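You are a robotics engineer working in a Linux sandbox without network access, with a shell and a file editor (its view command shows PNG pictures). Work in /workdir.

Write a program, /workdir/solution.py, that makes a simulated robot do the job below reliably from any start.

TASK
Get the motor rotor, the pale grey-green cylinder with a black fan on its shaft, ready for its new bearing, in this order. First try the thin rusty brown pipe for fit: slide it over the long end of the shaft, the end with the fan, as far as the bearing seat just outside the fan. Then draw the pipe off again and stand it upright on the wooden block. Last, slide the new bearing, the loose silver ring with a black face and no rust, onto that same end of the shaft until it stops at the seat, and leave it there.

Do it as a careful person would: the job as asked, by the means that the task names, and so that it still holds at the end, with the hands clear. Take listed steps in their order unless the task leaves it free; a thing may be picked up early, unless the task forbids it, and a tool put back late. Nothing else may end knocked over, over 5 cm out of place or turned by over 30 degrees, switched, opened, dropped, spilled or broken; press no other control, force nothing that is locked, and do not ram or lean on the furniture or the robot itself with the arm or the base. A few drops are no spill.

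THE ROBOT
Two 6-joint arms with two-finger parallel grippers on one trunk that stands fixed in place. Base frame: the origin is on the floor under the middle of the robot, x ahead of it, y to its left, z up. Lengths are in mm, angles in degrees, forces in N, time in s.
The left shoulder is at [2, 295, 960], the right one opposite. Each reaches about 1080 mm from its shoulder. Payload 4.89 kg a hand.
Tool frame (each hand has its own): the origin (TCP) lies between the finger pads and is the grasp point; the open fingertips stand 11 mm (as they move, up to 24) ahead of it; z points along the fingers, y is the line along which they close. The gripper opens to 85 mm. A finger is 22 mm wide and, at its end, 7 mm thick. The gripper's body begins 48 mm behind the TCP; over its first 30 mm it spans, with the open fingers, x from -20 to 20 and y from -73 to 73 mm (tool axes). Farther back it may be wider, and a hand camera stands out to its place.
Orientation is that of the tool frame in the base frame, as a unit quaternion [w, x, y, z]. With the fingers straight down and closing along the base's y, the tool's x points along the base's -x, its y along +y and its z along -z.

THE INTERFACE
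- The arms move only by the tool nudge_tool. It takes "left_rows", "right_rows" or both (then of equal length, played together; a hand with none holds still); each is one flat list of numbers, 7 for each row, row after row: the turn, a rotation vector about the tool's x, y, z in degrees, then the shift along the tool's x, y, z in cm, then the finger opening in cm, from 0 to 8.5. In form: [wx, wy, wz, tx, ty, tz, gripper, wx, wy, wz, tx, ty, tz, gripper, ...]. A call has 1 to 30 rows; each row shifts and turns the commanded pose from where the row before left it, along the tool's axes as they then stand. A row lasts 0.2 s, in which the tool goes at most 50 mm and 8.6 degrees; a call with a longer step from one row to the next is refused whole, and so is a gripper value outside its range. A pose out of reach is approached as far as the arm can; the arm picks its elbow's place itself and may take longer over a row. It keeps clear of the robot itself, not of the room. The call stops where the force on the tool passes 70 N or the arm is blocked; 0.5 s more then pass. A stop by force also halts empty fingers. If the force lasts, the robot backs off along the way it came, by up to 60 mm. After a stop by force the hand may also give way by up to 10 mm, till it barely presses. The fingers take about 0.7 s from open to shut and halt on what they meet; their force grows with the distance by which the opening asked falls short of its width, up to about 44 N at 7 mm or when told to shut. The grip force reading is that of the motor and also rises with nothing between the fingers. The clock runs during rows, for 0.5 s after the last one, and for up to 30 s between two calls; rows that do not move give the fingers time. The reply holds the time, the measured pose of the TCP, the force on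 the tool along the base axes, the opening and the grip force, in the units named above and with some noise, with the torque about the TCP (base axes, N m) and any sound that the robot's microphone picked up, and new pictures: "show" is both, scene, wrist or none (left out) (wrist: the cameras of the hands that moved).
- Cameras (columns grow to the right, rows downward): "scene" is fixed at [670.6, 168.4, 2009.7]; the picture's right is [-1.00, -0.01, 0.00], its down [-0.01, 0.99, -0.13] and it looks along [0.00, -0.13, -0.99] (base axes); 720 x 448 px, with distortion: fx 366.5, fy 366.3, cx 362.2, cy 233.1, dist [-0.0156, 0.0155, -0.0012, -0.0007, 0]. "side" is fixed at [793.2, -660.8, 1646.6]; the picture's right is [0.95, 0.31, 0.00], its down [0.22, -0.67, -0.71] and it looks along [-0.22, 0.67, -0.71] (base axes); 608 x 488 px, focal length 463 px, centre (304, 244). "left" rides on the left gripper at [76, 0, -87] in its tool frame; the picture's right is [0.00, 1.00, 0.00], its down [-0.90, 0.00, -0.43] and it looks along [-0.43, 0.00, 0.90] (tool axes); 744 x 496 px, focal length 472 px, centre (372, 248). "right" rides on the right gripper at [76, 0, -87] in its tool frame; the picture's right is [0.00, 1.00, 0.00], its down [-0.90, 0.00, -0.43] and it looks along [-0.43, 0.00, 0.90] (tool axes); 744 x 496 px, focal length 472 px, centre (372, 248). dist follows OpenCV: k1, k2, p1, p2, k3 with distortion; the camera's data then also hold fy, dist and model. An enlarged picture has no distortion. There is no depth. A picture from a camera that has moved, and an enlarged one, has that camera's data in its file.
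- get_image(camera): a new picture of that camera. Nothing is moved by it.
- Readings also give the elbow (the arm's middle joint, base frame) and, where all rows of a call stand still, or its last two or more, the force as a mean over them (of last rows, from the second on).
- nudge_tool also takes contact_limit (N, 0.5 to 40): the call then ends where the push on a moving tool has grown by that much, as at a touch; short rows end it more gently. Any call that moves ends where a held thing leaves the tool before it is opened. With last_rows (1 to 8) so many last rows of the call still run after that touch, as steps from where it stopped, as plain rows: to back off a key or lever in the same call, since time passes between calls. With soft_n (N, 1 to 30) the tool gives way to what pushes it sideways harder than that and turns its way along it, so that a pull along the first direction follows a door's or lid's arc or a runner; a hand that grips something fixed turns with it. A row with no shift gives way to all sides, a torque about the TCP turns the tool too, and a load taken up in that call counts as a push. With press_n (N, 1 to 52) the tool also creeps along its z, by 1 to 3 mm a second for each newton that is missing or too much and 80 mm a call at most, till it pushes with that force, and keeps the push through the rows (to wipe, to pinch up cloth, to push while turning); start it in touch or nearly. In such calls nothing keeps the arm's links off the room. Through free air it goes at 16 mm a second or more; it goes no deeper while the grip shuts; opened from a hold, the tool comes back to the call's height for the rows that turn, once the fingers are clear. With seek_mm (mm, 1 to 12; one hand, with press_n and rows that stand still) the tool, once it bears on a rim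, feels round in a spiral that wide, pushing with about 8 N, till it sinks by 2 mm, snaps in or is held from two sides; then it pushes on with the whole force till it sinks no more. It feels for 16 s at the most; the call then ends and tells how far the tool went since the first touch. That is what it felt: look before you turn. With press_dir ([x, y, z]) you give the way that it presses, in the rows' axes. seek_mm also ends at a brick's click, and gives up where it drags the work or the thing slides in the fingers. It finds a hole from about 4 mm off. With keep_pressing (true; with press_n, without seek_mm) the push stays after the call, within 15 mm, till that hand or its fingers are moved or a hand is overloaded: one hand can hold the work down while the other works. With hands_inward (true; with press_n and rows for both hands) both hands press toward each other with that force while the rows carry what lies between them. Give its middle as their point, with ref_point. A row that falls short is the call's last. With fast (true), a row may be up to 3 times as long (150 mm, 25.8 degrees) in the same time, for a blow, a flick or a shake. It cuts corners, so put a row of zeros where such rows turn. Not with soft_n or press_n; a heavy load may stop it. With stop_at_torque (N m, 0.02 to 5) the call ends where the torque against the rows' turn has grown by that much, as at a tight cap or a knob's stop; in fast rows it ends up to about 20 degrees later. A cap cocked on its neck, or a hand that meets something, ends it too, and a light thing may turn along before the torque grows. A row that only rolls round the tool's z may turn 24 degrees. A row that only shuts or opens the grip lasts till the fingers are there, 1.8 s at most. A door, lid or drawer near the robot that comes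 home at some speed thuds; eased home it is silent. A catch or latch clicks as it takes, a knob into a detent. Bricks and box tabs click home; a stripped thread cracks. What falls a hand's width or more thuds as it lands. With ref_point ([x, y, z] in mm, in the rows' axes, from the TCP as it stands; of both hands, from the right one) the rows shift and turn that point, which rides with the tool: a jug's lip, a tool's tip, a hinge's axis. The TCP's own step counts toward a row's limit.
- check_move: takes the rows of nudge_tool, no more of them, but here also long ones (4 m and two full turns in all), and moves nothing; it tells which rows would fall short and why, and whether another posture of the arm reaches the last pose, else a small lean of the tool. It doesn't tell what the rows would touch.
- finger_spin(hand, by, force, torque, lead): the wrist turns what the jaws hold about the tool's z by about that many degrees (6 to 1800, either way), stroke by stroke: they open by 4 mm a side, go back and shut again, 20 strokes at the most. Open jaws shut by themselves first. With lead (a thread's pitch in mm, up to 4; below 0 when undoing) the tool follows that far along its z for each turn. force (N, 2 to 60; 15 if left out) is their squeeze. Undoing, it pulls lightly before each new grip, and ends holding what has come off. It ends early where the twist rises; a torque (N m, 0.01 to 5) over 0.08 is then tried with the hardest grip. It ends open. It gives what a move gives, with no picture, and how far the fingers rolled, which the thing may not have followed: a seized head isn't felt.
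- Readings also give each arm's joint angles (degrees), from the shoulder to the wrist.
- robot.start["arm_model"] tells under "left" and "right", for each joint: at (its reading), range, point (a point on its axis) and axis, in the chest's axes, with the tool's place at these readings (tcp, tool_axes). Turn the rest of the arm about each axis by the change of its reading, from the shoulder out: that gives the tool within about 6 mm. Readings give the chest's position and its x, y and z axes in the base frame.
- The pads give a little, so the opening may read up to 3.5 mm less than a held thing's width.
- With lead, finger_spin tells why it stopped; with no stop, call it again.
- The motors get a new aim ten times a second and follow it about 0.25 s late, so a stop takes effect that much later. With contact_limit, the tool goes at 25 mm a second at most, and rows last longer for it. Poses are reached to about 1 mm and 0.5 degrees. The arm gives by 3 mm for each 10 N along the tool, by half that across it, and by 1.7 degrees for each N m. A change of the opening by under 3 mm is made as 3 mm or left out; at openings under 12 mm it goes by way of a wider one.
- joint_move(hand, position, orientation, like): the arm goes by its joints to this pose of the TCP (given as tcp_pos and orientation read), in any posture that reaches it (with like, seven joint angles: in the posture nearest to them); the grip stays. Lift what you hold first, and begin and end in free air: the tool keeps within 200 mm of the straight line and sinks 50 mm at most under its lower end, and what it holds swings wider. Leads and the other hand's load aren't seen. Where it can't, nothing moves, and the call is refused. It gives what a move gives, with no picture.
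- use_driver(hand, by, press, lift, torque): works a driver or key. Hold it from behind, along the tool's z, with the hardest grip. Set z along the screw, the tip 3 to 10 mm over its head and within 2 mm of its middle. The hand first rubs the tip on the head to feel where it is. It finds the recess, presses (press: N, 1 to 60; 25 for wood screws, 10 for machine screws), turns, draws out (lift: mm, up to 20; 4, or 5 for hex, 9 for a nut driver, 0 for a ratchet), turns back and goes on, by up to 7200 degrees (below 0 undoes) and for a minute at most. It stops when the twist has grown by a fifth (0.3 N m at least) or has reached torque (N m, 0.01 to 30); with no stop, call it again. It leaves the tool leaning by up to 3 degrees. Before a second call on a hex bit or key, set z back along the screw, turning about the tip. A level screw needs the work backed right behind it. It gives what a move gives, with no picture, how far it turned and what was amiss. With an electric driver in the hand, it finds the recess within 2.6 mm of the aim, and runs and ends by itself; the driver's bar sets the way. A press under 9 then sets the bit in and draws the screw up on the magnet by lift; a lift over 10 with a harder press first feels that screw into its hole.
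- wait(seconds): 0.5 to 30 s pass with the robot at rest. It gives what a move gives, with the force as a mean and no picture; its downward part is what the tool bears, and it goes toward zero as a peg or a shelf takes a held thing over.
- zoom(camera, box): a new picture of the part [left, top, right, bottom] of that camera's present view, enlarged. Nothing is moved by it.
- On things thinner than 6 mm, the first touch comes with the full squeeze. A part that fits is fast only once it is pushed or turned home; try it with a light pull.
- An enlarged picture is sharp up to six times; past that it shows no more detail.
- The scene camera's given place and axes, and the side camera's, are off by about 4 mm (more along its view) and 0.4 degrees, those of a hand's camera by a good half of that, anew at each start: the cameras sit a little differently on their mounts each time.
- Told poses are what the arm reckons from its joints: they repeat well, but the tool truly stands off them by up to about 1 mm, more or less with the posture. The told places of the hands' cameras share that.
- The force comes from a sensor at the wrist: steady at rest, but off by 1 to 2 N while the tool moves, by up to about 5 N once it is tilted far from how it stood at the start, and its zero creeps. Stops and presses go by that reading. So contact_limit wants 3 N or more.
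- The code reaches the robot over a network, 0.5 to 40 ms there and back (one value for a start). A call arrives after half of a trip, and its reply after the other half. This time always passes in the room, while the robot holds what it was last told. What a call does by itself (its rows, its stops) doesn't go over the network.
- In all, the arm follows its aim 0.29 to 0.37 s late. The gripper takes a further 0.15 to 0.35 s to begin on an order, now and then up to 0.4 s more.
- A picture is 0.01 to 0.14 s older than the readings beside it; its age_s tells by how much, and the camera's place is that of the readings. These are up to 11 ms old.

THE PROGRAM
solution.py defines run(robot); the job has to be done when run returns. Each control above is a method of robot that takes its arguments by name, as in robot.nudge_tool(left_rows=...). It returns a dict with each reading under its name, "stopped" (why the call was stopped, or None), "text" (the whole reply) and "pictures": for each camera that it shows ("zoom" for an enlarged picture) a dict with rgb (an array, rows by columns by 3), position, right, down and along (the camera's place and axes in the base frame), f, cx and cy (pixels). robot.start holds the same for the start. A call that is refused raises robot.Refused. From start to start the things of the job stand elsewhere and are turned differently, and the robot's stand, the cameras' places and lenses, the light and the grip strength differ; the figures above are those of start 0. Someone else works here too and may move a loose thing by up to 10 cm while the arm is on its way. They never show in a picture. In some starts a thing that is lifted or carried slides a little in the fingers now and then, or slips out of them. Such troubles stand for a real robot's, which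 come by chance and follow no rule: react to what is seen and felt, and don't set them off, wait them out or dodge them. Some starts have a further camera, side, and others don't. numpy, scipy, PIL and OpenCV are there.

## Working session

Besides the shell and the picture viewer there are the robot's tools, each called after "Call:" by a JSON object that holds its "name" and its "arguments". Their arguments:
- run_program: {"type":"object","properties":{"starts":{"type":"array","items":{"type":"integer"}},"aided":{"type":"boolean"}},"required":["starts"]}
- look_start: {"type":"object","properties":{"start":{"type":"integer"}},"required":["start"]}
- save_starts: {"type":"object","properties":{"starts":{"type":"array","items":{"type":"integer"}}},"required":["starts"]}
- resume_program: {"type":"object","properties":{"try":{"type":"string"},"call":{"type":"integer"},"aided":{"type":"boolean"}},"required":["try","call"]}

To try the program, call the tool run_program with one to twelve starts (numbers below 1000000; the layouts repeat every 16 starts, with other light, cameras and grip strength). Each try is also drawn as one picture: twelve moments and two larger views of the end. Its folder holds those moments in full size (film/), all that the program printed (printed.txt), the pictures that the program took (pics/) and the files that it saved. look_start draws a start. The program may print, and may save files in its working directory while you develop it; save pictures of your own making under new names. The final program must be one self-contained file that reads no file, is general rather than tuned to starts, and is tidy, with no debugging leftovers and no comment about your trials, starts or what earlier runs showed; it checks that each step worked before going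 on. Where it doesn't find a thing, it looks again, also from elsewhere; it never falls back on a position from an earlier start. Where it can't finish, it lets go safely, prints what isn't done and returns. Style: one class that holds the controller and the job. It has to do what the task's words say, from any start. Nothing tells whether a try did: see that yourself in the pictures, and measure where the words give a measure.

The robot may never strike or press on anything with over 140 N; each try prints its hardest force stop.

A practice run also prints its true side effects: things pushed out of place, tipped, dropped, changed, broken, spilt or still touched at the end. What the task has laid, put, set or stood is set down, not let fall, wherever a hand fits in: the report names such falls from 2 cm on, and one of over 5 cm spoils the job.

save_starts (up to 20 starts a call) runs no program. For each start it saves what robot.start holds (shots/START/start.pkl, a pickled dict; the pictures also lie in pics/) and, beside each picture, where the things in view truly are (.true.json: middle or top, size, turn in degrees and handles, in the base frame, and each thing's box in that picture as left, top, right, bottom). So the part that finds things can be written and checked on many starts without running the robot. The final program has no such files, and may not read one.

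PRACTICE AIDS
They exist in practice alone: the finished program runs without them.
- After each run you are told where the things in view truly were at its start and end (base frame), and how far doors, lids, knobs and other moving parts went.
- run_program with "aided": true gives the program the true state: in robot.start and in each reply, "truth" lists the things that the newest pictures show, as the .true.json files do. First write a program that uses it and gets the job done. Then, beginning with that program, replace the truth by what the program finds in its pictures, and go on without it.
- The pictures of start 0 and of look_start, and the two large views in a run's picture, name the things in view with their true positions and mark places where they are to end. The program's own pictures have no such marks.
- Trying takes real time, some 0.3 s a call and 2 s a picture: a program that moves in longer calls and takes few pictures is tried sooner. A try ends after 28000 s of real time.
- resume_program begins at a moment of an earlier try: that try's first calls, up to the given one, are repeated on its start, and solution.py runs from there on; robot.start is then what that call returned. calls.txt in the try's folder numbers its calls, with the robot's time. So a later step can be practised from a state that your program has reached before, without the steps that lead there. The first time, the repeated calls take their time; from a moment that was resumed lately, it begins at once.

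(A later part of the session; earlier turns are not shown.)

Call:
{"name": "run_program", "arguments": {"starts": [17,18,19,20,21,22,23,24,25,26,29,30], "aided": true}}

```text
start 17: the program ran to its end; ended at 491 s after 227 calls; force stops 0; side effects: none; picture: runs/019_start17/film.png
truly, at the start (base frame, mm): steel drift pipe middle [646.0, -67.0, 873.0], turned 0.0 degrees; front bearing seat top [790.0, -185.0, 922.0], turned -90.0 degrees; hardwood block top [690.0, -300.0, 898.0], turned -90.0 degrees; new bearing middle [896.0, 423.0, 866.0], turned 111.0 degrees; hardwood block middle [690.0, -300.0, 879.0], turned -90.0 degrees
truly, at the end (base frame, mm): steel drift pipe middle [683.0, -301.0, 965.0], turned 93.0 degrees; front bearing seat top [790.0, -185.0, 922.0], turned -90.0 degrees; hardwood block top [690.0, -300.0, 898.0], turned -90.0 degrees; new bearing middle [790.0, -191.0, 923.0], turned -6.0 degrees
truly, parts that move: upper puller jaw turns from -6 (shut) to 28 (open) degrees: 21 at the start, 21 to 21 on the way, 21 at the end; front puller jaw turns from -6 (shut) to 28 (open) degrees: -0.3 at the start, -0.3 to -0.3 on the way, -0.3 at the end; puller screw turns from -14400 (shut) to 480 (open) degrees: -0 at the start, -0 to -0 on the way, -0 at the end; puller spindle slides from -60 (shut) to 2 (open) mm: 0 at the start, 0 to 0 on the way, 0 at the end; new bearing inner race turns from 0 (shut) to 360 (open) degrees: 0 at the start, -1.1 to 0.1 on the way, -1.1 at the end; shaft seal box lid turns from 0 (shut) to 150 (open) degrees: -0 at the start, -0 to -0 on the way, -0 at the end; repair kit box lid turns from 0 (shut) to 150 (open) degrees: -0 at the start, -0 to -0 on the way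, -0 at the end; bearing box lid turns from 0 (shut) to 150 (open) degrees: -0 at the start, -0 to -0 on the way, -0 at the end
Done: surveying the bench.
INJECT pipe follow<follow<travel row 4/10 at [ -10. -136.   73.] up 0.16 width 0.0
Setback: the pipe has left the fingers.
LIES pipe [ -11. -125.   13.] tilt 89 yaw -178.0
Done: trying the pipe on the shaft.
Done: standing the pipe on the block.
INJECT bearing follow<follow<travel row 24/26 at [ 11. -65. 114.] up 1.00 width 0.0
Setback: the bearing has left the fingers.
LIES bearing [  7. -62.   6.] tilt 0 yaw 70.0
DRAGGED [-23. -12.  -1.]
INJECT bearing follow<follow<travel row 0/16 at [ 10. -66. 115.] up 0.98 width 0.0
Setback: the bearing has left the fingers.
LIES bearing [  31. -152.    6.] tilt 180 yaw 169.0
Done: sliding the bearing to its seat.
Done: seeing that the pipe still stands.

start 18: the program ran to its end; ended at 558 s after 251 calls; force stops 0; side effects: none; picture: runs/019_start18/film.png
truly, at the start (base frame, mm): steel drift pipe middle [646.0, -67.0, 873.0], turned 0.0 degrees; front bearing seat top [790.0, -185.0, 922.0], turned -90.0 degrees; hardwood block top [690.0, -300.0, 898.0], turned -90.0 degrees; new bearing middle [754.0, 488.0, 866.0], turned 88.0 degrees; hardwood block middle [690.0, -300.0, 879.0], turned -90.0 degrees; motor rotor middle [790.0, -95.0, 907.0], turned -90.0 degrees
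truly, at the end (base frame, mm): steel drift pipe middle [680.0, -302.0, 965.0], turned 27.0 degrees; front bearing seat top [790.0, -185.0, 922.0], turned -90.0 degrees; hardwood block top [689.0, -300.0, 898.0], turned -90.0 degrees; new bearing middle [790.0, -191.0, 923.0], turned 2.0 degrees
truly, parts that move: upper puller jaw turns from -6 (shut) to 28 (open) degrees: 21 at the start, 21 to 21 on the way, 21 at the end; front puller jaw turns from -6 (shut) to 28 (open) degrees: -0.3 at the start, -0.3 to -0.3 on the way, -0.3 at the end; puller spindle slides from -60 (shut) to 2 (open) mm: 0 at the start, 0 to 0 on the way, 0 at the end; puller screw turns from -14400 (shut) to 480 (open) degrees: -0 at the start, -0 to -0 on the way, -0 at the end; rear puller jaw turns from -6 (shut) to 28 (open) degrees: -0 at the start, -0 to -0 on the way, -0 at the end; new bearing inner race turns from 0 (shut) to 360 (open) degrees: 0 at the start, -0.3 to 2.2 on the way, 2.2 at the end
Done: surveying the bench.
INJECT pipe follow<follow<travel row 7/10 at [   2. -140.   72.] up 0.16 width 0.0
Setback: the pipe has left the fingers.
LIES pipe [  40. -130.   13.] tilt 89 yaw -179.0
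Done: trying the pipe on the shaft.
INJECT pipe follow<follow<travel row 10/30 at [ -51. -135.  104.] up 0.15 width 0.0
Setback: the pipe has left the fingers.
LIES pipe [ 115. -118.   13.] tilt 89 yaw -173.0
Done: standing the pipe on the block.
INJECT bearing follow<follow<travel row 10/16 at [ 11. -71. 111.] up 0.34 width 0.0
Setback: the bearing has left the fingers.
LIES bearing [  3. -31.   6.] tilt 0 yaw 53.0
DRAGGED [52.  1. -0.]
INJECT bearing follow<follow<travel row 0/16 at [ 11. -66. 115.] up 0.98 width 0.0
Setback: the bearing has left the fingers.
LIES bearing [  9. -67.   6.] tilt 0 yaw -137.0
Done: sliding the bearing to its seat.
Done: seeing that the pipe still stands.

start 19: the program crashed; ended at 485 s after 205 calls; force stops 0; side effects: drift pipe on the floor; picture: runs/019_start19/film.png
truly, at the start (base frame, mm): steel drift pipe middle [696.0, -67.0, 873.0], turned 0.0 degrees; front bearing seat top [840.0, -185.0, 922.0], turned -90.0 degrees; hardwood block top [740.0, -300.0, 898.0], turned -90.0 degrees; new bearing middle [926.0, 313.0, 866.0], turned -89.0 degrees
truly, at the end (base frame, mm): steel drift pipe middle [375.0, -127.0, 13.0], turned 162.0 degrees; front bearing seat top [840.0, -185.0, 922.0], turned -90.0 degrees; hardwood block top [740.0, -300.0, 898.0], turned -90.0 degrees; new bearing middle [926.0, 313.0, 866.0], turned -89.0 degrees; hardwood block middle [740.0, -300.0, 879.0], turned -90.0 degrees; motor rotor middle [840.0, -94.0, 907.0], turned -90.0 degrees; housing screw middle [865.0, -540.0, 864.0], turned -10.0 degrees; housing screw middle [873.0, -575.0, 864.0], turned -1.0 degrees; pump seal plate middle [1028.0, -145.0, 894.0], turned -105.0 degrees
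truly, parts that move: upper puller jaw turns from -6 (shut) to 28 (open) degrees: 21 at the start, 21 to 21 on the way, 21 at the end; front puller jaw turns from -6 (shut) to 28 (open) degrees: -0.3 at the start, -0.3 to -0.3 on the way, -0.3 at the end; puller spindle slides from -60 (shut) to 2 (open) mm: 0 at the start, 0 to 0 on the way, 0 at the end; puller screw turns from -14400 (shut) to 480 (open) degrees: -0 at the start, -0 to -0 on the way, -0 at the end; new bearing inner race turns from 0 (shut) to 360 (open) degrees: 0 at the start, 0 to 0 on the way, 0 at the end; rear puller jaw turns from -6 (shut) to 28 (open) degrees: -0 at the start, -0 to -0 on the way, -0 at the end; bearing box lid turns from 0 (shut) to 150 (open) degrees: -0 at the start, -0 to -0 on the way, -0 at the end; shaft seal box lid turns from 0 (shut) to 150 (open) degrees: -0 at the start, -0 to -0 on the way, -0 at the end
Done: surveying the bench.
Done: trying the pipe on the shaft.
INJECT pipe follow<follow<travel row 20/30 at [ -88. -129.  105.] up 0.19 width 0.0
Setback: the pipe has left the fingers.
LIES pipe [-465.   59. -847.] tilt 89 yaw 162.0
Setback: the pipe was not found.
Setback: the pipe was not found.
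too many looks

start 20: the program ran to its end; ended at 722 s after 325 calls; force stops 0; side effects: none; picture: runs/019_start20/film.png
truly, at the start (base frame, mm): steel drift pipe middle [696.0, -117.0, 873.0], turned 0.0 degrees; front bearing seat top [840.0, -235.0, 922.0], turned -90.0 degrees; hardwood block top [740.0, -350.0, 898.0], turned -90.0 degrees; new bearing middle [671.0, 242.0, 866.0], turned 107.0 degrees; hardwood block middle [740.0, -350.0, 879.0], turned -90.0 degrees
truly, at the end (base frame, mm): steel drift pipe middle [732.0, -351.0, 965.0], turned 113.0 degrees; front bearing seat top [840.0, -235.0, 922.0], turned -90.0 degrees; hardwood block top [740.0, -350.0, 898.0], turned -90.0 degrees; new bearing middle [840.0, -242.0, 922.0], turned -4.0 degrees
truly, parts that move: upper puller jaw turns from -6 (shut) to 28 (open) degrees: 21 at the start, 21 to 21 on the way, 21 at the end; front puller jaw turns from -6 (shut) to 28 (open) degrees: -0.3 at the start, -0.3 to -0.3 on the way, -0.3 at the end; puller spindle slides from -60 (shut) to 2 (open) mm: 0 at the start, 0 to 0 on the way, 0 at the end; new bearing inner race turns from 0 (shut) to 360 (open) degrees: 0 at the start, -1.4 to 0.2 on the way, -1 at the end; puller screw turns from -14400 (shut) to 480 (open) degrees: -0 at the start, -0 to -0 on the way, -0 at the end; rear puller jaw turns from -6 (shut) to 28 (open) degrees: -0 at the start, -0 to -0 on the way, -0 at the end
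Done: surveying the bench.
Setback: the pipe has left the fingers.
INJECT pipe follow<follow<travel row 9/30 at [-71.  25. 101.] up 0.07 width 0.0
Setback: the pipe has left the fingers.
LIES pipe [-129.   61.   13.] tilt 89 yaw -4.0
INJECT pipe follow<follow<travel row 8/30 at [-94. -28.  72.] up 0.06 width 0.0
Setback: the pipe has left the fingers.
LIES pipe [-98.  -4.  32.] tilt 72 yaw -62.0
Done: trying the pipe on the shaft.
Done: standing the pipe on the block.
Setback: the bearing has left the fingers.
Setback: the bearing has left the fingers.
INJECT bearing follow<follow<travel row 5/16 at [  4. -69. 114.] up 0.76 width 0.0
Setback: the bearing has left the fingers.
LIES bearing [  1. -56.   6.] tilt 0 yaw 53.0
DRAGGED [-12. -21.   1.]
DRAGGED [25.  0.  4.]
INJECT bearing follow<follow<travel row 26/30 at [ 10. -67. 111.] up 0.98 width 0.0
Setback: the bearing has left the fingers.
LIES bearing [ 13. -64.   6.] tilt 0 yaw -158.0
DRAGGED [-22. -12.   2.]
Done: sliding the bearing to its seat.
Done: seeing that the pipe still stands.

start 21: the program ran to its end; ended at 997 s after 421 calls; force stops 0; side effects: none; picture: runs/019_start21/film.png
truly, at the start (base frame, mm): steel drift pipe middle [746.0, -17.0, 873.0], turned 0.0 degrees; front bearing seat top [890.0, -135.0, 922.0], turned -90.0 degrees; hardwood block top [790.0, -250.0, 898.0], turned -90.0 degrees; new bearing middle [785.0, 459.0, 866.0], turned -164.0 degrees; hardwood block middle [790.0, -250.0, 879.0], turned -90.0 degrees
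truly, at the end (base frame, mm): steel drift pipe middle [783.0, -250.0, 965.0], turned 87.0 degrees; front bearing seat top [889.0, -135.0, 922.0], turned -91.0 degrees; hardwood block top [790.0, -251.0, 898.0], turned -90.0 degrees; new bearing middle [889.0, -141.0, 923.0], turned 151.0 degrees
truly, parts that move: front puller jaw turns from -6 (shut) to 28 (open) degrees: -0.3 at the start, -0.3 to -0.3 on the way, -0.3 at the end; puller spindle slides from -60 (shut) to 2 (open) mm: 0 at the start, 0 to 0 on the way, 0 at the end; upper puller jaw turns from -6 (shut) to 28 (open) degrees: 21 at the start, 21 to 21 on the way, 21 at the end; ratchet lever turns from -25 (shut) to 25 (open) degrees: -25 at the start, -25 to -25 on the way, -25 at the end; puller screw turns from -14400 (shut) to 480 (open) degrees: -0 at the start, -0 to -0 on the way, -0 at the end; rear puller jaw turns from -6 (shut) to 28 (open) degrees: -0 at the start, -0 to -0 on the way, -0 at the end; new bearing inner race turns from 0 (shut) to 360 (open) degrees: 0 at the start, -0.9 to 0.4 on the way, 0.2 at the end
Done: surveying the bench.
Done: trying the pipe on the shaft.
INJECT pipe follow<follow<travel row 1/25 at [  -7. -134.  115.] up 0.33 width 0.0
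Setback: the pipe has left the fingers.
LIES pipe [  85. -117.   13.] tilt 89 yaw -166.0
Setback: the pipe is not seen where it should be.
Setback: the fingers did not get round the pipe.
Setback: the fingers did not get round the pipe.
DRAGGED [ 1. -1. -1.]
DRAGGED [ 5. -7.  1.]
DRAGGED [  1. -83.   1.]
Setback: the pipe is hemmed in.
INJECT pipe follow<follow<travel row 18/30 at [-117.   22.   76.] up -0.01 width 0.0
Setback: the pipe has left the fingers.
LIES pipe [-60.  36.  13.] tilt 89 yaw 27.0
DRAGGED [-48.  -0.   2.]
Done: standing the pipe on the block.
INJECT bearing follow<follow<travel row 0/16 at [ -1. -66. 115.] up 0.98 width 0.0
Setback: the bearing has left the fingers.
LIES bearing [ -2. -60.   6.] tilt 180 yaw -137.0
DRAGGED [  1. -27.   3.]
DRAGGED [ 23. -13.   3.]
OFF bearing [ 22. -12.  -2.]
INJECT bearing follow<follow<travel row 6/8 at [ -2. -65. 115.] up 1.00 width 0.0
Setback: the bearing has left the fingers.
LIES bearing [ -0. -63.   6.] tilt 0 yaw -73.0
DRAGGED [25. -1.  0.]
Done: sliding the bearing to its seat.
Done: seeing that the pipe still stands.

start 22: the program ran to its end; ended at 504 s after 181 calls; force stops 0; side effects: bearing front was dropped, not set down; picture: runs/019_start22/film.png
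truly, at the start (base frame, mm): steel drift pipe middle [696.0, -117.0, 873.0], turned 0.0 degrees; front bearing seat top [840.0, -235.0, 922.0], turned -90.0 degrees; hardwood block top [740.0, -350.0, 898.0], turned -90.0 degrees; new bearing middle [735.0, 225.0, 866.0], turned 4.0 degrees; hardwood block middle [740.0, -350.0, 879.0], turned -90.0 degrees
truly, at the end (base frame, mm): steel drift pipe middle [731.0, -350.0, 965.0], turned -36.0 degrees; front bearing seat top [840.0, -235.0, 922.0], turned -90.0 degrees; hardwood block top [740.0, -350.0, 898.0], turned -90.0 degrees; new bearing middle [790.0, -277.0, 866.0], turned -78.0 degrees
truly, parts that move: upper puller jaw turns from -6 (shut) to 28 (open) degrees: 21 at the start, 21 to 21 on the way, 21 at the end; front puller jaw turns from -6 (shut) to 28 (open) degrees: -0.3 at the start, -0.3 to -0.3 on the way, -0.3 at the end; puller spindle slides from -60 (shut) to 2 (open) mm: 0 at the start, 0 to 0 on the way, 0 at the end; new bearing inner race turns from 0 (shut) to 360 (open) degrees: 0 at the start, 0 to 0 on the way, -0 at the end; puller screw turns from -14400 (shut) to 480 (open) degrees: -0 at the start, -0 to -0 on the way, -0 at the end; rear puller jaw turns from -6 (shut) to 28 (open) degrees: -0 at the start, -0 to -0 on the way, -0 at the end
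Done: surveying the bench.
Done: trying the pipe on the shaft.
Done: standing the pipe on the block.
Setback: the bearing is not seen where it should be.
INJECT bearing follow<follow<travel row 16/23 at [-27. -54. 119.] up 1.00 width 0.0
Setback: the bearing has left the fingers.
LIES bearing [-50. -41.   6.] tilt 0 yaw -78.0
Setback: the bearing is out of reach.
Setback: the bearing is out of reach.
Setback: the bearing is out of reach.
Setback: the bearing is out of reach.
Setback: the bearing is out of reach.
Setback: the bearing is out of reach.
Setback: the bearing is out of reach.
Setback: the bearing is out of reach.
Not done: sliding the bearing to its seat.
Not done: seeing that the pipe still stands.

start 23: the program ran to its end; ended at 621 s after 245 calls; force stops 0; side effects: none; picture: runs/019_start23/film.png
truly, at the start (base frame, mm): steel drift pipe middle [646.0, -67.0, 873.0], turned 0.0 degrees; front bearing seat top [790.0, -185.0, 922.0], turned -90.0 degrees; hardwood block top [690.0, -300.0, 898.0], turned -90.0 degrees; new bearing middle [664.0, 268.0, 866.0], turned 21.0 degrees
truly, at the end (base frame, mm): steel drift pipe middle [680.0, -303.0, 965.0], turned -92.0 degrees; front bearing seat top [790.0, -185.0, 922.0], turned -90.0 degrees; hardwood block top [691.0, -302.0, 898.0], turned -90.0 degrees; new bearing middle [763.0, -190.0, 866.0], turned 90.0 degrees
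truly, parts that move: upper puller jaw turns from -6 (shut) to 28 (open) degrees: 21 at the start, 21 to 21 on the way, 21 at the end; front puller jaw turns from -6 (shut) to 28 (open) degrees: -0.3 at the start, -0.3 to -0.3 on the way, -0.3 at the end; new bearing inner race turns from 0 (shut) to 360 (open) degrees: 0 at the start, 0 to 1.3 on the way, 1.3 at the end; puller spindle slides from -60 (shut) to 2 (open) mm: 0 at the start, 0 to 0 on the way, 0 at the end; puller screw turns from -14400 (shut) to 480 (open) degrees: -0 at the start, -0 to -0 on the way, -0 at the end
Done: surveying the bench.
INJECT pipe follow<follow<travel row 10/30 at [-101.   -1.   63.] up 0.07 width 0.0
Setback: the pipe has left the fingers.
LIES pipe [-110.   27.   13.] tilt 89 yaw 1.0
Done: trying the pipe on the shaft.
INJECT pipe follow<follow<travel row 21/30 at [ -92. -128.  116.] up 0.33 width 0.0
Setback: the pipe has left the fingers.
LIES pipe [-112. -101.   50.] tilt 90 yaw -54.0
DRAGGED [ 1. 24.  2.]
Done: standing the pipe on the block.
INJECT bearing follow<follow<travel row 7/16 at [ 12. -70. 112.] up 0.61 width 0.0
Setback: the bearing has left the fingers.
LIES bearing [-27.  -4.   6.] tilt 180 yaw 90.0
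Setback: the bearing is out of reach.
Setback: the bearing is out of reach.
Setback: the bearing is out of reach.
Setback: the bearing is out of reach.
Setback: the bearing is out of reach.
Setback: the bearing is out of reach.
Setback: the bearing is out of reach.
Setback: the bearing is out of reach.
Setback: the bearing is out of reach.
Not done: sliding the bearing to its seat.
Not done: seeing that the pipe still stands.

start 24: the program ran to its end; ended at 742 s after 287 calls; force stops 0; side effects: bearing front was dropped, not set down; picture: runs/019_start24/film.png
truly, at the start (base frame, mm): steel drift pipe middle [746.0, -117.0, 873.0], turned 0.0 degrees; front bearing seat top [890.0, -235.0, 922.0], turned -90.0 degrees; hardwood block top [790.0, -350.0, 898.0], turned -90.0 degrees; new bearing middle [784.0, 487.0, 866.0], turned 144.0 degrees
truly, at the end (base frame, mm): steel drift pipe middle [782.0, -351.0, 965.0], turned -104.0 degrees; front bearing seat top [890.0, -235.0, 922.0], turned -90.0 degrees; hardwood block top [790.0, -350.0, 898.0], turned -90.0 degrees; new bearing middle [881.0, -277.0, 866.0], turned 131.0 degrees
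truly, parts that move: upper puller jaw turns from -6 (shut) to 28 (open) degrees: 21 at the start, 21 to 21 on the way, 21 at the end; front puller jaw turns from -6 (shut) to 28 (open) degrees: -0.3 at the start, -0.3 to -0.3 on the way, -0.3 at the end; puller screw turns from -14400 (shut) to 480 (open) degrees: -0 at the start, -0 to -0 on the way, -0 at the end; puller spindle slides from -60 (shut) to 2 (open) mm: 0 at the start, 0 to 0 on the way, 0 at the end; rear puller jaw turns from -6 (shut) to 28 (open) degrees: -0 at the start, -0 to -0 on the way, -0 at the end; new bearing inner race turns from 0 (shut) to 360 (open) degrees: 0 at the start, 0 to 0 on the way, 0 at the end
Done: surveying the bench.
Done: trying the pipe on the shaft.
INJECT pipe follow<follow<travel row 10/25 at [ -35. -131.  141.] up 0.72 width 0.0
Setback: the pipe has left the fingers.
LIES pipe [  11. -157.   13.] tilt 89 yaw -160.0
INJECT pipe follow<follow<travel row 3/17 at [ -13. -149.  102.] up 0.53 width 0.0
Setback: the pipe has left the fingers.
LIES pipe [  -9. -142.   13.] tilt 89 yaw -149.0
DRAGGED [12. 21. -0.]
Done: standing the pipe on the block.
Setback: the fingers did not get round the bearing.
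INJECT bearing follow<follow<travel row 4/15 at [  0. -68. 114.] up 0.80 width 0.0
Setback: the bearing has left the fingers.
LIES bearing [ -9. -41.   6.] tilt 0 yaw 131.0
Setback: the bearing is out of reach.
Setback: the bearing is out of reach.
Setback: the bearing is out of reach.
Setback: the bearing is out of reach.
Setback: the bearing is out of reach.
Setback: the bearing is out of reach.
Setback: the bearing is out of reach.
Setback: the bearing is out of reach.
Not done: sliding the bearing to its seat.
Not done: seeing that the pipe still stands.

start 25: the program crashed; ended at 1579 s after 530 calls; force stops 0; side effects: bearing front was dropped, not set down; picture: runs/019_start25/film.png
truly, at the start (base frame, mm): steel drift pipe middle [696.0, -67.0, 873.0], turned 0.0 degrees; front bearing seat top [840.0, -185.0, 922.0], turned -90.0 degrees; hardwood block top [740.0, -300.0, 898.0], turned -90.0 degrees; new bearing middle [698.0, 314.0, 866.0], turned -1.0 degrees; hardwood block middle [740.0, -300.0, 879.0], turned -90.0 degrees
truly, at the end (base frame, mm): steel drift pipe middle [732.0, -304.0, 965.0], turned 118.0 degrees; front bearing seat top [835.0, -185.0, 922.0], turned -92.0 degrees; hardwood block top [740.0, -301.0, 898.0], turned -90.0 degrees; new bearing middle [887.0, -254.0, 880.0], turned -162.0 degrees; new bearing inner race middle [887.0, -254.0, 880.0], turned to -0.1 degrees (shut 0.0, open 360.0); motor rotor middle [838.0, -94.0, 907.0], turned -92.0 degrees; hardwood block middle [740.0, -301.0, 879.0], turned -90.0 degrees; pump seal plate middle [1028.0, -145.0, 894.0], turned -105.0 degrees; earth lug middle [1062.0, -73.0, 866.0], turned -75.0 degrees; upper puller jaw middle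 [1143.0, -192.0, 936.0], turned to 21.0 degrees (shut -6.0, open 28.0); chrome cap nut middle [1057.0, -58.0, 868.0], turned -80.0 degrees; flange nut middle [1051.0, -46.0, 863.0], turned -90.0 degrees; front puller jaw middle [1117.0, -194.0, 873.0], turned to -0.3 degrees (shut -6.0, open 28.0); long brass screw middle [1053.0, -36.0, 863.0], turned -166.0 degrees; bearing puller middle [1143.0, -246.0, 903.0], turned -90.0 degrees; housing screw middle [865.0, -540.0, 864.0], turned -10.0 degrees
truly, parts that move: upper puller jaw turns from -6 (shut) to 28 (open) degrees: 21 at the start, 21 to 21 on the way, 21 at the end; front puller jaw turns from -6 (shut) to 28 (open) degrees: -0.3 at the start, -0.3 to -0.3 on the way, -0.3 at the end; puller spindle slides from -60 (shut) to 2 (open) mm: 0 at the start, 0 to 0 on the way, 0 at the end; new bearing inner race turns from 0 (shut) to 360 (open) degrees: 0 at the start, -0.1 to 0 on the way, -0.1 at the end; puller screw turns from -14400 (shut) to 480 (open) degrees: -0 at the start, -0 to -0 on the way, -0 at the end; rear puller jaw turns from -6 (shut) to 28 (open) degrees: -0 at the start, -0 to -0 on the way, -0 at the end
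Done: surveying the bench.
INJECT pipe follow<follow<travel row 15/30 at [-88. -51.  70.] up 0.09 width 0.0
Setback: the pipe has left the fingers.
LIES pipe [-87. -28.  36.] tilt 69 yaw -66.0
Setback: the pipe has left the fingers.
INJECT pipe follow<follow<travel row 14/22 at [ -18. -131.   72.] up 0.18 width 0.0
Setback: the pipe has left the fingers.
LIES pipe [ -28. -122.   13.] tilt 89 yaw 0.0
OFF pipe [-4. -3.  6.]
Setback: the pipe is not seen where it should be.
DRAGGED [25. -0. -3.]
DRAGGED [21. 12.  2.]
Done: trying the pipe on the shaft.
Done: standing the pipe on the block.
Setback: the bearing has left the fingers.
Setback: the bearing has left the fingers.
Setback: the bearing has left the fingers.
Setback: the bearing has left the fingers.
INJECT bearing follow<follow<travel row 24/26 at [ 10. -65. 115.] up 1.00 width 0.0
Setback: the bearing has left the fingers.
LIES bearing [ 13. -57.   6.] tilt 180 yaw 109.0
DRAGGED [-7. -4.  1.]
DRAGGED [21. 12.  1.]
INJECT bearing follow<follow<travel row 3/5 at [  9. -63. 114.] up 1.00 width 0.0
Setback: the bearing has left the fingers.
LIES bearing [ 47. -68.  20.] tilt 90 yaw -161.0
OFF bearing [-5. -1. -3.]
DRAGGED [4. 3. 1.]
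DRAGGED [-0.  2. -0.]
DRAGGED [-0.  1. -1.]
Setback: the bearing is hemmed in.
DRAGGED [ 1.  1. -1.]
DRAGGED [ 0.  1. -0.]
DRAGGED [-0.  2. -0.]
Setback: the bearing is hemmed in.
DRAGGED [ 1.  1. -1.]
DRAGGED [1. 1. 0.]
DRAGGED [-0.  2. -0.]
Setback: the bearing is hemmed in.
too many looks

start 26: the program ran to its end; ended at 620 s after 287 calls; force stops 0; side effects: none; picture: runs/019_start26/film.png
truly, at the start (base frame, mm): steel drift pipe middle [696.0, -17.0, 873.0], turned 0.0 degrees; front bearing seat top [840.0, -135.0, 922.0], turned -90.0 degrees; hardwood block top [740.0, -250.0, 898.0], turned -90.0 degrees; new bearing middle [702.0, 365.0, 866.0], turned -58.0 degrees; new bearing inner race middle [702.0, 365.0, 866.0], turned to 0.0 degrees (shut 0.0, open 360.0)
truly, at the end (base frame, mm): steel drift pipe middle [733.0, -251.0, 965.0], turned 90.0 degrees; front bearing seat top [840.0, -135.0, 922.0], turned -90.0 degrees; hardwood block top [740.0, -250.0, 898.0], turned -90.0 degrees; new bearing middle [840.0, -142.0, 922.0], turned 162.0 degrees
truly, parts that move: new bearing inner race turns from 0 (shut) to 360 (open) degrees: 0 at the start, -0.2 to 0.6 on the way, 0.6 at the end; upper puller jaw turns from -6 (shut) to 28 (open) degrees: 21 at the start, 21 to 21 on the way, 21 at the end; front puller jaw turns from -6 (shut) to 28 (open) degrees: -0.3 at the start, -0.3 to -0.3 on the way, -0.3 at the end; puller screw turns from -14400 (shut) to 480 (open) degrees: -0 at the start, -0 to -0 on the way, -0 at the end; puller spindle slides from -60 (shut) to 2 (open) mm: 0 at the start, 0 to 0 on the way, 0 at the end; repair kit box lid turns from 0 (shut) to 150 (open) degrees: -0 at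 the start, -0 to -0 on the way, -0 at the end; bearing box lid turns from 0 (shut) to 150 (open) degrees: -0 at the start, -0 to -0 on the way, -0 at the end
Done: surveying the bench.
Done: trying the pipe on the shaft.
INJECT pipe follow<follow<travel row 1/30 at [  -8. -133.  102.] up 0.13 width 0.0
Setback: the pipe has left the fingers.
LIES pipe [  83. -123.   13.] tilt 89 yaw -2.0
INJECT pipe follow<follow<travel row 5/30 at [  53. -129.   64.] up -0.03 width 0.0
Setback: the pipe has left the fingers.
LIES pipe [  64. -122.   13.] tilt 89 yaw -176.0
Done: standing the pipe on the block.
Setback: the fingers did not get round the bearing.
INJECT bearing follow<follow<travel row 0/16 at [ 10. -66. 116.] up 0.98 width 0.0
Setback: the bearing has left the fingers.
LIES bearing [ 18. -58.   6.] tilt 0 yaw -122.0
DRAGGED [-22. -11.  -0.]
INJECT bearing follow<follow<travel row 18/30 at [  0. -70. 108.] up 0.86 width 0.0
Setback: the bearing has left the fingers.
LIES bearing [ 34. -37.   6.] tilt 0 yaw -31.0
DRAGGED [21. 15.  1.]
Done: sliding the bearing to its seat.
Done: seeing that the pipe still stands.

start 29: the program ran to its end; ended at 777 s after 325 calls; force stops 0; side effects: none; picture: runs/019_start29/film.png
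truly, at the start (base frame, mm): steel drift pipe middle [696.0, -67.0, 873.0], turned 0.0 degrees; front bearing seat top [840.0, -185.0, 922.0], turned -90.0 degrees; hardwood block top [740.0, -300.0, 898.0], turned -90.0 degrees; new bearing middle [784.0, 430.0, 866.0], turned -27.0 degrees; hardwood block middle [740.0, -300.0, 879.0], turned -90.0 degrees
truly, at the end (base frame, mm): steel drift pipe middle [732.0, -302.0, 965.0], turned 115.0 degrees; front bearing seat top [841.0, -188.0, 922.0], turned -89.0 degrees; hardwood block top [740.0, -300.0, 898.0], turned -90.0 degrees; new bearing middle [841.0, -193.0, 923.0], turned -157.0 degrees
truly, parts that move: upper puller jaw turns from -6 (shut) to 28 (open) degrees: 21 at the start, 21 to 21 on the way, 21 at the end; front puller jaw turns from -6 (shut) to 28 (open) degrees: -0.3 at the start, -0.3 to -0.3 on the way, -0.3 at the end; puller spindle slides from -60 (shut) to 2 (open) mm: 0 at the start, 0 to 0 on the way, 0 at the end; puller screw turns from -14400 (shut) to 480 (open) degrees: -0 at the start, -0 to -0 on the way, -0 at the end; new bearing inner race turns from 0 (shut) to 360 (open) degrees: 0 at the start, -2.4 to 1.1 on the way, 1.1 at the end; repair kit box lid turns from 0 (shut) to 150 (open) degrees: -0 at the start, -0 to -0 on the way, -0 at the end
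Done: surveying the bench.
INJECT pipe follow<follow<travel row 11/30 at [-98. -12.  64.] up 0.07 width 0.0
Setback: the pipe has left the fingers.
LIES pipe [-102.   10.   13.] tilt 89 yaw 0.0
Setback: the pipe is not seen where it should be.
Setback: the pipe is not seen where it should be.
DRAGGED [-0. 28.  1.]
Done: trying the pipe on the shaft.
Done: standing the pipe on the block.
INJECT bearing follow<follow<travel row 4/16 at [ 13. -69. 114.] up 0.82 width 0.0
Setback: the bearing has left the fingers.
LIES bearing [ 12. -81.  20.] tilt 90 yaw -156.0
DRAGGED [-0.  0.  1.]
DRAGGED [-2.  1.  1.]
INJECT bearing follow<follow<feel row 5/10 at [  1. -47.  70.] up 0.17 width 10.9
Setback: the bearing has left the fingers.
LIES bearing [ 13. -66.   6.] tilt 180 yaw 109.0
DRAGGED [-22. -14.   1.]
Done: sliding the bearing to its seat.
Done: seeing that the pipe still stands.

start 30: the program ran to its end; ended at 855 s after 327 calls; force stops 0; side effects: bearing front was dropped, not set down; picture: runs/019_start30/film.png
truly, at the start (base frame, mm): steel drift pipe middle [696.0, -67.0, 873.0], turned 0.0 degrees; front bearing seat top [840.0, -185.0, 922.0], turned -90.0 degrees; hardwood block top [740.0, -300.0, 898.0], turned -90.0 degrees; new bearing middle [942.0, 399.0, 866.0], turned 159.0 degrees; hardwood block middle [740.0, -300.0, 879.0], turned -90.0 degrees
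truly, at the end (base frame, mm): steel drift pipe middle [732.0, -301.0, 965.0], turned -138.0 degrees; front bearing seat top [840.0, -185.0, 922.0], turned -90.0 degrees; hardwood block top [740.0, -300.0, 898.0], turned -90.0 degrees; new bearing middle [783.0, -202.0, 866.0], turned 126.0 degrees
truly, parts that move: upper puller jaw turns from -6 (shut) to 28 (open) degrees: 21 at the start, 21 to 21 on the way, 21 at the end; front puller jaw turns from -6 (shut) to 28 (open) degrees: -0.3 at the start, -0.3 to -0.3 on the way, -0.3 at the end; puller spindle slides from -60 (shut) to 2 (open) mm: 0 at the start, 0 to 0 on the way, 0 at the end; puller screw turns from -14400 (shut) to 480 (open) degrees: -0 at the start, -0 to -0 on the way, -0 at the end; rear puller jaw turns from -6 (shut) to 28 (open) degrees: -0 at the start, -0 to -0 on the way, -0 at the end; new bearing inner race turns from 0 (shut) to 360 (open) degrees: 0 at the start, 0 to 0 on the way, 0 at the end; shaft seal box lid turns from 0 (shut) to 150 (open) degrees: -0 at the start, -0 to -0 on the way, -0 at the end; repair kit box lid turns from 0 (shut) to 150 (open) degrees: -0 at the start, -0 to -0 on the way, -0 at the end
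Done: surveying the bench.
Done: trying the pipe on the shaft.
INJECT pipe follow<follow<travel row 0/30 at [  -4. -131.  104.] up 0.14 width 0.0
Setback: the pipe has left the fingers.
LIES pipe [  55. -122.   13.] tilt 89 yaw 8.0
INJECT pipe follow<follow<travel row 12/30 at [   3. -129.   65.] up -0.03 width 0.0
Setback: the pipe has left the fingers.
LIES pipe [  12. -124.   13.] tilt 89 yaw -13.0
Setback: the pipe has left the fingers.
DRAGGED [-70. -39.  -1.]
Setback: the pipe has left the fingers.
DRAGGED [-49.   2.  -1.]
Done: standing the pipe on the block.
INJECT bearing follow<follow<travel row 16/26 at [-56. -34. 105.] up 1.00 width 0.0
Setback: the bearing has left the fingers.
LIES bearing [-58. -14.   6.] tilt 0 yaw 126.0
Setback: the bearing is out of reach.
Setback: the bearing is out of reach.
Setback: the bearing is out of reach.
Setback: the bearing is out of reach.
Setback: the bearing is out of reach.
Setback: the bearing is out of reach.
Setback: the bearing is out of reach.
Setback: the bearing is out of reach.
Setback: the bearing is out of reach.
Not done: sliding the bearing to its seat.
Not done: seeing that the pipe still stands.
```

```bash
cd /workdir; grep -n "LIES bearing" runs/019_start25/log.txt; awk '/LIES bearing \[ 47/{f=1} f' runs/019_start25/log.txt | grep -v "recognise\| like \|look_at\|rest\b" | sed 's/follow<//g; s/  */ /g' | cut -c1-170 | head -34; awk '/LIES bearing \[ 12. -81/{f=1} f' runs/019_start29/log.txt | grep -v "recognise\| like \|look_at" | sed 's/follow<//g; s/  */ /g' | cut -c1-170 | grep -v "set_fingers\|move<close"| head -24
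```

```text
629:## LIES bearing [ 13. -57.   6.] tilt 180 yaw 109.0 bench 858.75
776:## LIES bearing [ 47. -68.  20.] tilt 90 yaw -161.0 bench 858.75
## LIES bearing [ 47. -68. 20.] tilt 90 yaw -161.0 bench 858.75
## OFF bearing [-5. -1. -3.] bench 858.75
 936.0 r travel<grasp<drag_clear n=19 at [891.5, -318.5, 921.1] F=[-0.9, 1.7, 1.3] w=54.1 q=[-15, 64, 31, 64, 41, 33] 
 fit539 bearing confirm<grasp<drag_clear s=0.57 at [ 884.2 -246.3 878.1] z [0.33, -0.944, -0.001] moved [-5.23 0.36 -1.57 -0.07 -0.05]
 938.5 r move<close_on<grasp n=1 at [893.9, -304.2, 919.8] F=[-0.7, 1.0, 1.0] w=54.1 q=[-14, 65, 31, 64, 40, 34] 
 941.6 r feel<close_on<grasp n=12 at [888.6, -266.4, 894.4] F=[-1.3, 0.8, 0.6] w=54.1 q=[-12, 63, 39, 73, 39, 37] 
 943.8 r feel<close_on<grasp n=18 at [888.5, -266.5, 887.8] F=[-0.7, 1.4, 1.9] w=54.1 q=[-12, 63, 39, 74, 39, 37] STOP stopped in row 8 (right hand): the force on the too
 944.7 r move<close_on<grasp n=1 at [888.5, -266.5, 888.7] F=[-0.9, 1.2, 0.5] w=54.1 q=[-12, 63, 39, 74, 39, 37] 
 946.6 r set_fingers<close_on<grasp n=1 at [888.5, -266.6, 888.8] F=[-0.9, 1.4, 0.6] w=39.6 q=[-12, 63, 39, 74, 39, 37] 
 977.9 r set_fingers<let_go<drag_clear n=1 at [888.5, -266.6, 888.8] F=[-0.9, 1.6, 0.4] w=45.9 q=[-12, 63, 39, 74, 39, 37] 
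 979.2 r set_fingers<let_go<drag_clear n=1 at [888.5, -266.5, 888.8] F=[-0.9, 1.3, 0.7] w=54.1 q=[-12, 63, 39, 74, 39, 37] 
 982.9 r feel<back_away<let_go n=15 at [896.9, -324.3, 927.5] F=[-1.3, 1.6, 0.6] w=54.1 q=[-16, 66, 27, 61, 41, 32] 
## DRAGGED [4. 3. 1.] bench 858.75
1002.7 r travel<grasp<drag_clear n=15 at [896.7, -318.5, 923.0] F=[-0.6, 1.6, 1.1] w=54.1 q=[-15, 66, 28, 62, 41, 33] 
 fit555 bearing confirm<grasp<drag_clear s=0.61 at [ 884.4 -246.4 878.2] z [0.33, -0.944, 0.0] moved [-0.45 0.35 -1.67 -0.13 0.03]
1005.3 r move<close_on<grasp n=1 at [894.5, -303.3, 919.0] F=[-1.1, 1.0, 0.7] w=54.1 q=[-14, 65, 31, 65, 40, 34] 
1008.4 r feel<close_on<grasp n=12 at [888.7, -267.3, 894.3] F=[-0.6, 0.9, 0.4] w=54.1 q=[-12, 63, 39, 74, 39, 37] 
1010.5 r feel<close_on<grasp n=18 at [888.6, -267.1, 887.7] F=[-0.9, 1.5, 1.6] w=54.1 q=[-12, 63, 39, 74, 39, 37] STOP stopped in row 8 (right hand): the force on the too
1011.4 r move<close_on<grasp n=1 at [888.2, -266.8, 887.7] F=[-1.4, 1.4, 0.7] w=54.1 q=[-12, 63, 38, 73, 39, 37] 
1012.9 r set_fingers<close_on<grasp n=1 at [888.2, -266.8, 888.2] F=[-1.1, 1.0, 1.1] w=39.6 q=[-12, 63, 38, 73, 39, 37] 
1044.7 r set_fingers<let_go<drag_clear n=1 at [888.2, -266.8, 888.2] F=[-1.3, 1.0, 1.0] w=45.9 q=[-12, 63, 38, 73, 39, 37] 
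1045.8 r set_fingers<let_go<drag_clear n=1 at [888.2, -266.8, 888.2] F=[-1.2, 1.1, 1.0] w=54.1 q=[-12, 63, 38, 73, 39, 37] 
1049.5 r feel<back_away<let_go n=15 at [898.1, -324.7, 927.3] F=[-0.8, 1.4, 0.9] w=54.1 q=[-16, 66, 26, 60, 41, 32] 
## DRAGGED [-0. 2. -0.] bench 858.75
1071.8 r travel<grasp<drag_clear n=15 at [896.5, -317.7, 923.1] F=[-1.0, 1.0, 0.7] w=54.1 q=[-15, 65, 29, 62, 40, 33] 
 fit574 bearing confirm<grasp<drag_clear s=0.61 at [ 883.9 -246.5 878.1] z [0.332, -0.943, 0.0] moved [-0.12 0.54 -1.35 -0.08 0.01]
1074.3 r move<close_on<grasp n=1 at [893.6, -303.2, 919.6] F=[-1.2, 0.7, 0.7] w=54.1 q=[-14, 64, 32, 65, 40, 34] 
1077.4 r feel<close_on<grasp n=12 at [887.8, -267.5, 894.8] F=[-1.0, 0.9, 1.0] w=54.1 q=[-12, 63, 39, 73, 39, 37] 
1079.6 r feel<close_on<grasp n=18 at [887.7, -267.5, 887.8] F=[-1.0, 1.3, 2.1] w=54.1 q=[-12, 63, 39, 74, 39, 37] STOP stopped in row 9 (right hand): the force on the too
1080.5 r move<close_on<grasp n=1 at [888.2, -266.6, 888.6] F=[-1.2, 0.9, 0.8] w=54.1 q=[-12, 64, 38, 73, 39, 37] 
1082.5 r set_fingers<close_on<grasp n=1 at [888.2, -266.6, 888.6] F=[-1.5, 0.6, 0.9] w=39.6 q=[-12, 64, 38, 73, 39, 37] 
1114.5 r set_fingers<let_go<drag_clear n=1 at [888.3, -266.6, 888.6] F=[-1.3, 0.7, 0.5] w=45.9 q=[-12, 64, 38, 73, 39, 37] 
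1115.8 r set_fingers<let_go<drag_clear n=1 at [888.3, -266.6, 888.6] F=[-1.3, 0.5, 0.8] w=54.1 q=[-12, 64, 38, 73, 39, 37] 
1119.5 r feel<back_away<let_go n=15 at [897.1, -324.3, 927.4] F=[-1.4, 1.0, 0.5] w=54.1 q=[-16, 66, 26, 60, 41, 32] 
## LIES bearing [ 12. -81. 20.] tilt 90 yaw -156.0 bench 858.75
 472.4 r travel<grasp<drag_clear n=21 at [871.4, -328.1, 921.6] F=[-1.7, 0.5, -1.3] w=54.4 q=[-16, 65, 28, 57, 44, 26] 
 fit327 bearing confirm<grasp<drag_clear s=0.68 at [ 852.1 -258.4 878.5] z [0.414, -0.91, 0.0] moved [-0.13 -1.3 -0.34 -0.01 0.05]
 477.9 r feel<close_on<grasp n=12 at [857.9, -278.4, 895.2] F=[-0.8, -0.7, -1.3] w=54.4 q=[-13, 61, 41, 68, 42, 30] 
 479.8 r feel<close_on<grasp n=18 at [858.1, -278.5, 888.4] F=[-1.1, -0.2, 0.0] w=54.4 q=[-13, 61, 41, 68, 42, 30] STOP stopped in row 7 (right hand): the force on the to
 516.6 r feel<back_away<let_go n=15 at [872.0, -335.5, 928.0] F=[-2.1, 0.2, -1.6] w=54.1 q=[-16, 65, 27, 55, 44, 25] 
## DRAGGED [-0. 0. 1.] bench 858.75
 537.0 r travel<grasp<drag_clear n=15 at [868.6, -329.4, 922.3] F=[-2.1, 0.2, -2.0] w=54.1 q=[-16, 63, 33, 60, 43, 28] 
 fit343 bearing confirm<grasp<drag_clear s=0.72 at [ 850.1 -259.4 878.8] z [0.388, -0.922, -0.0] moved [ 0.63 -0.99 -1.84 -0.1 0. ]
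 542.5 r feel<close_on<grasp n=12 at [855.1, -279.6, 895.5] F=[-0.6, -0.6, -0.9] w=54.1 q=[-13, 59, 45, 71, 41, 31] 
 544.4 r feel<close_on<grasp n=18 at [854.9, -279.4, 888.6] F=[-0.6, -0.7, 0.1] w=54.1 q=[-13, 59, 45, 72, 41, 31] STOP stopped in row 7 (right hand): the force on the to
 578.1 r feel<back_away<let_go n=15 at [868.1, -337.2, 928.0] F=[-1.7, 0.4, -1.0] w=54.1 q=[-17, 63, 32, 58, 43, 26] 
## DRAGGED [-2. 1. 1.] bench 858.75
 597.0 r travel<grasp<pick n=24 at [874.6, -329.8, 923.2] F=[-1.7, -0.2, -1.3] w=54.1 q=[-15, 66, 26, 58, 48, -144] 
 fit359 bearing confirm<grasp<pick s=0.91 at [ 851.1 -259.9 879.6] z [0.383, -0.924, 0.015] moved [-0.34 0.6 0.36 -0.04 0.02]
 602.4 r feel<close_on<grasp n=12 at [860.1, -285.0, 891.7] F=[-1.4, -0.4, -1.2] w=54.1 q=[-12, 62, 38, 68, 47, -141] 
 604.3 r feel<close_on<grasp n=18 at [860.1, -285.0, 885.4] F=[-2.1, -0.2, -0.6] w=54.1 q=[-12, 62, 38, 69, 47, -141] STOP stopped in row 7 (right hand): the force on the
 608.3 r move<pick<take n=3 at [860.9, -284.0, 932.2] F=[-1.2, -0.5, -2.1] w=40.0 q=[-12, 60, 36, 65, 47, -140] mouth [11.75 -5.24 73.78] 
 fit360 bearing measure_hold<pick<take s=0.80 at [ 852.4 -260.5 924.4] z [0.378, -0.926, 0.019] moved [ 0. -1.88 1.16 0. -0. ]
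 fit361 bearing measure_hold<pick<take s=0.84 at [ 852.8 -261.4 924.3] z [0.378, -0.926, 0.019] moved [-0.04 -1.98 2.1 0. -0. ]
 614.8 r travel<carry_level<bring_to_shaft n=18 at [856.8, -273.9, 977.8] F=[-1.2, 0.2, -2.2] w=40.0 q=[-13, 51, 50, 77, 40, -147] 
 617.2 r travel<carry_level<bring_to_shaft n=9 at [853.5, -272.6, 981.0] F=[-1.0, -0.1, -2.1] w=40.0 q=[-10, 53, 41, 72, 51, -101] 
 618.7 r feel<bring_to_shaft<slide_on n=4 at [853.4, -256.9, 978.8] F=[-2.1, -0.8, -1.7] w=40.0 q=[-9, 52, 42, 74, 50, -99] mouth [ 0.19 38.32 55.82] 
 fit362 bearing measure_hold<bring_to_shaft<slide_on s=0.77 at [ 851.8 -234.2 967.1] z [0.006, -0.986, 0.165] moved [ 0.66 0. -0.27 0. 0. ]
```

```bash
cd /workdir; ls dev | tr '\n' ' '; grep -l "resume\|state[0-9]" dev/*.py dev/*.sh; head -5 runs/019_start30/calls.txt | cut -c1-200; grep -n "INJECT bearing" -A3 runs/019_start30/log.txt | cut -c1-150; ls runs/019_start30 | grep -v fit; ls runs | head -30 | tr '\n' ' '
```

```text
base.py calib.py dbg.py droptest.py edlib.py geo.py holds.py hook.py inject.py kin.py lg.sh main.py main_v1.py main_v2.py main_v3.py main_v4.py main_v5.py mk.sh mont.py seat.py sf.py slips.py t10.py t11.py t12.py t13.py t14.py t15.py t16.py t17.py t18.py t19.py t20.py t21.py t22.py t23.py t24.py t25.py t26.py t27.py t28.py t29.py t30.py t31.py t32.py t6.py t7.py t8.py t9.py vis.py dev/t29.py
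1 5.1 s nudge_tool
2 7.2 s nudge_tool
3 8.3 s wait
4 8.3 s get_image
5 11.1 s nudge_tool
355:## INJECT bearing follow<follow<travel row 16/26 at [-56. -34. 105.] up 1.00 width 0.0 bench 860.25
356- 591.8 r travel<carry_level<bring_to_shaft n=26 at [782.2, -217.1, 986.5] F=[-0.9, 0.1, 0.3] w=0.0 q=[16, 36, 75, 122, 126, -107] mouth [-62.9   1
357-## Setback: the bearing has left the fingers. bench 860.25
358- 595.5 r feel<back_away<empty_hand n=15 at [760.6, -180.3, 1042.2] F=[-1.0, 0.2, 0.1] w=0.0 q=[20, 33, 70, 112, 127, -103] 
calls.txt
film
film.png
log.txt
pics
printed.txt
solution.py
state1.pkl
state10.pkl
state11.pkl
state12.pkl
state13.pkl
state14.pkl
state2.pkl
state3.pkl
state4.pkl
state5.pkl
state6.pkl
state7.pkl
state8.pkl
state9.pkl
002_start0 003_start0 004_start0 005_start0 008_start1 009_start1 010_start1 011_start1 011_start2 012_start3 012_start4 012_start5 012_start6 012_start7 012_start8 013_start8 014_start8 015_start10 015_start11 015_start12 015_start13 015_start14 015_start15 015_start16 015_start9 016_start0 016_start1 016_start10 016_start11 016_start15 
```

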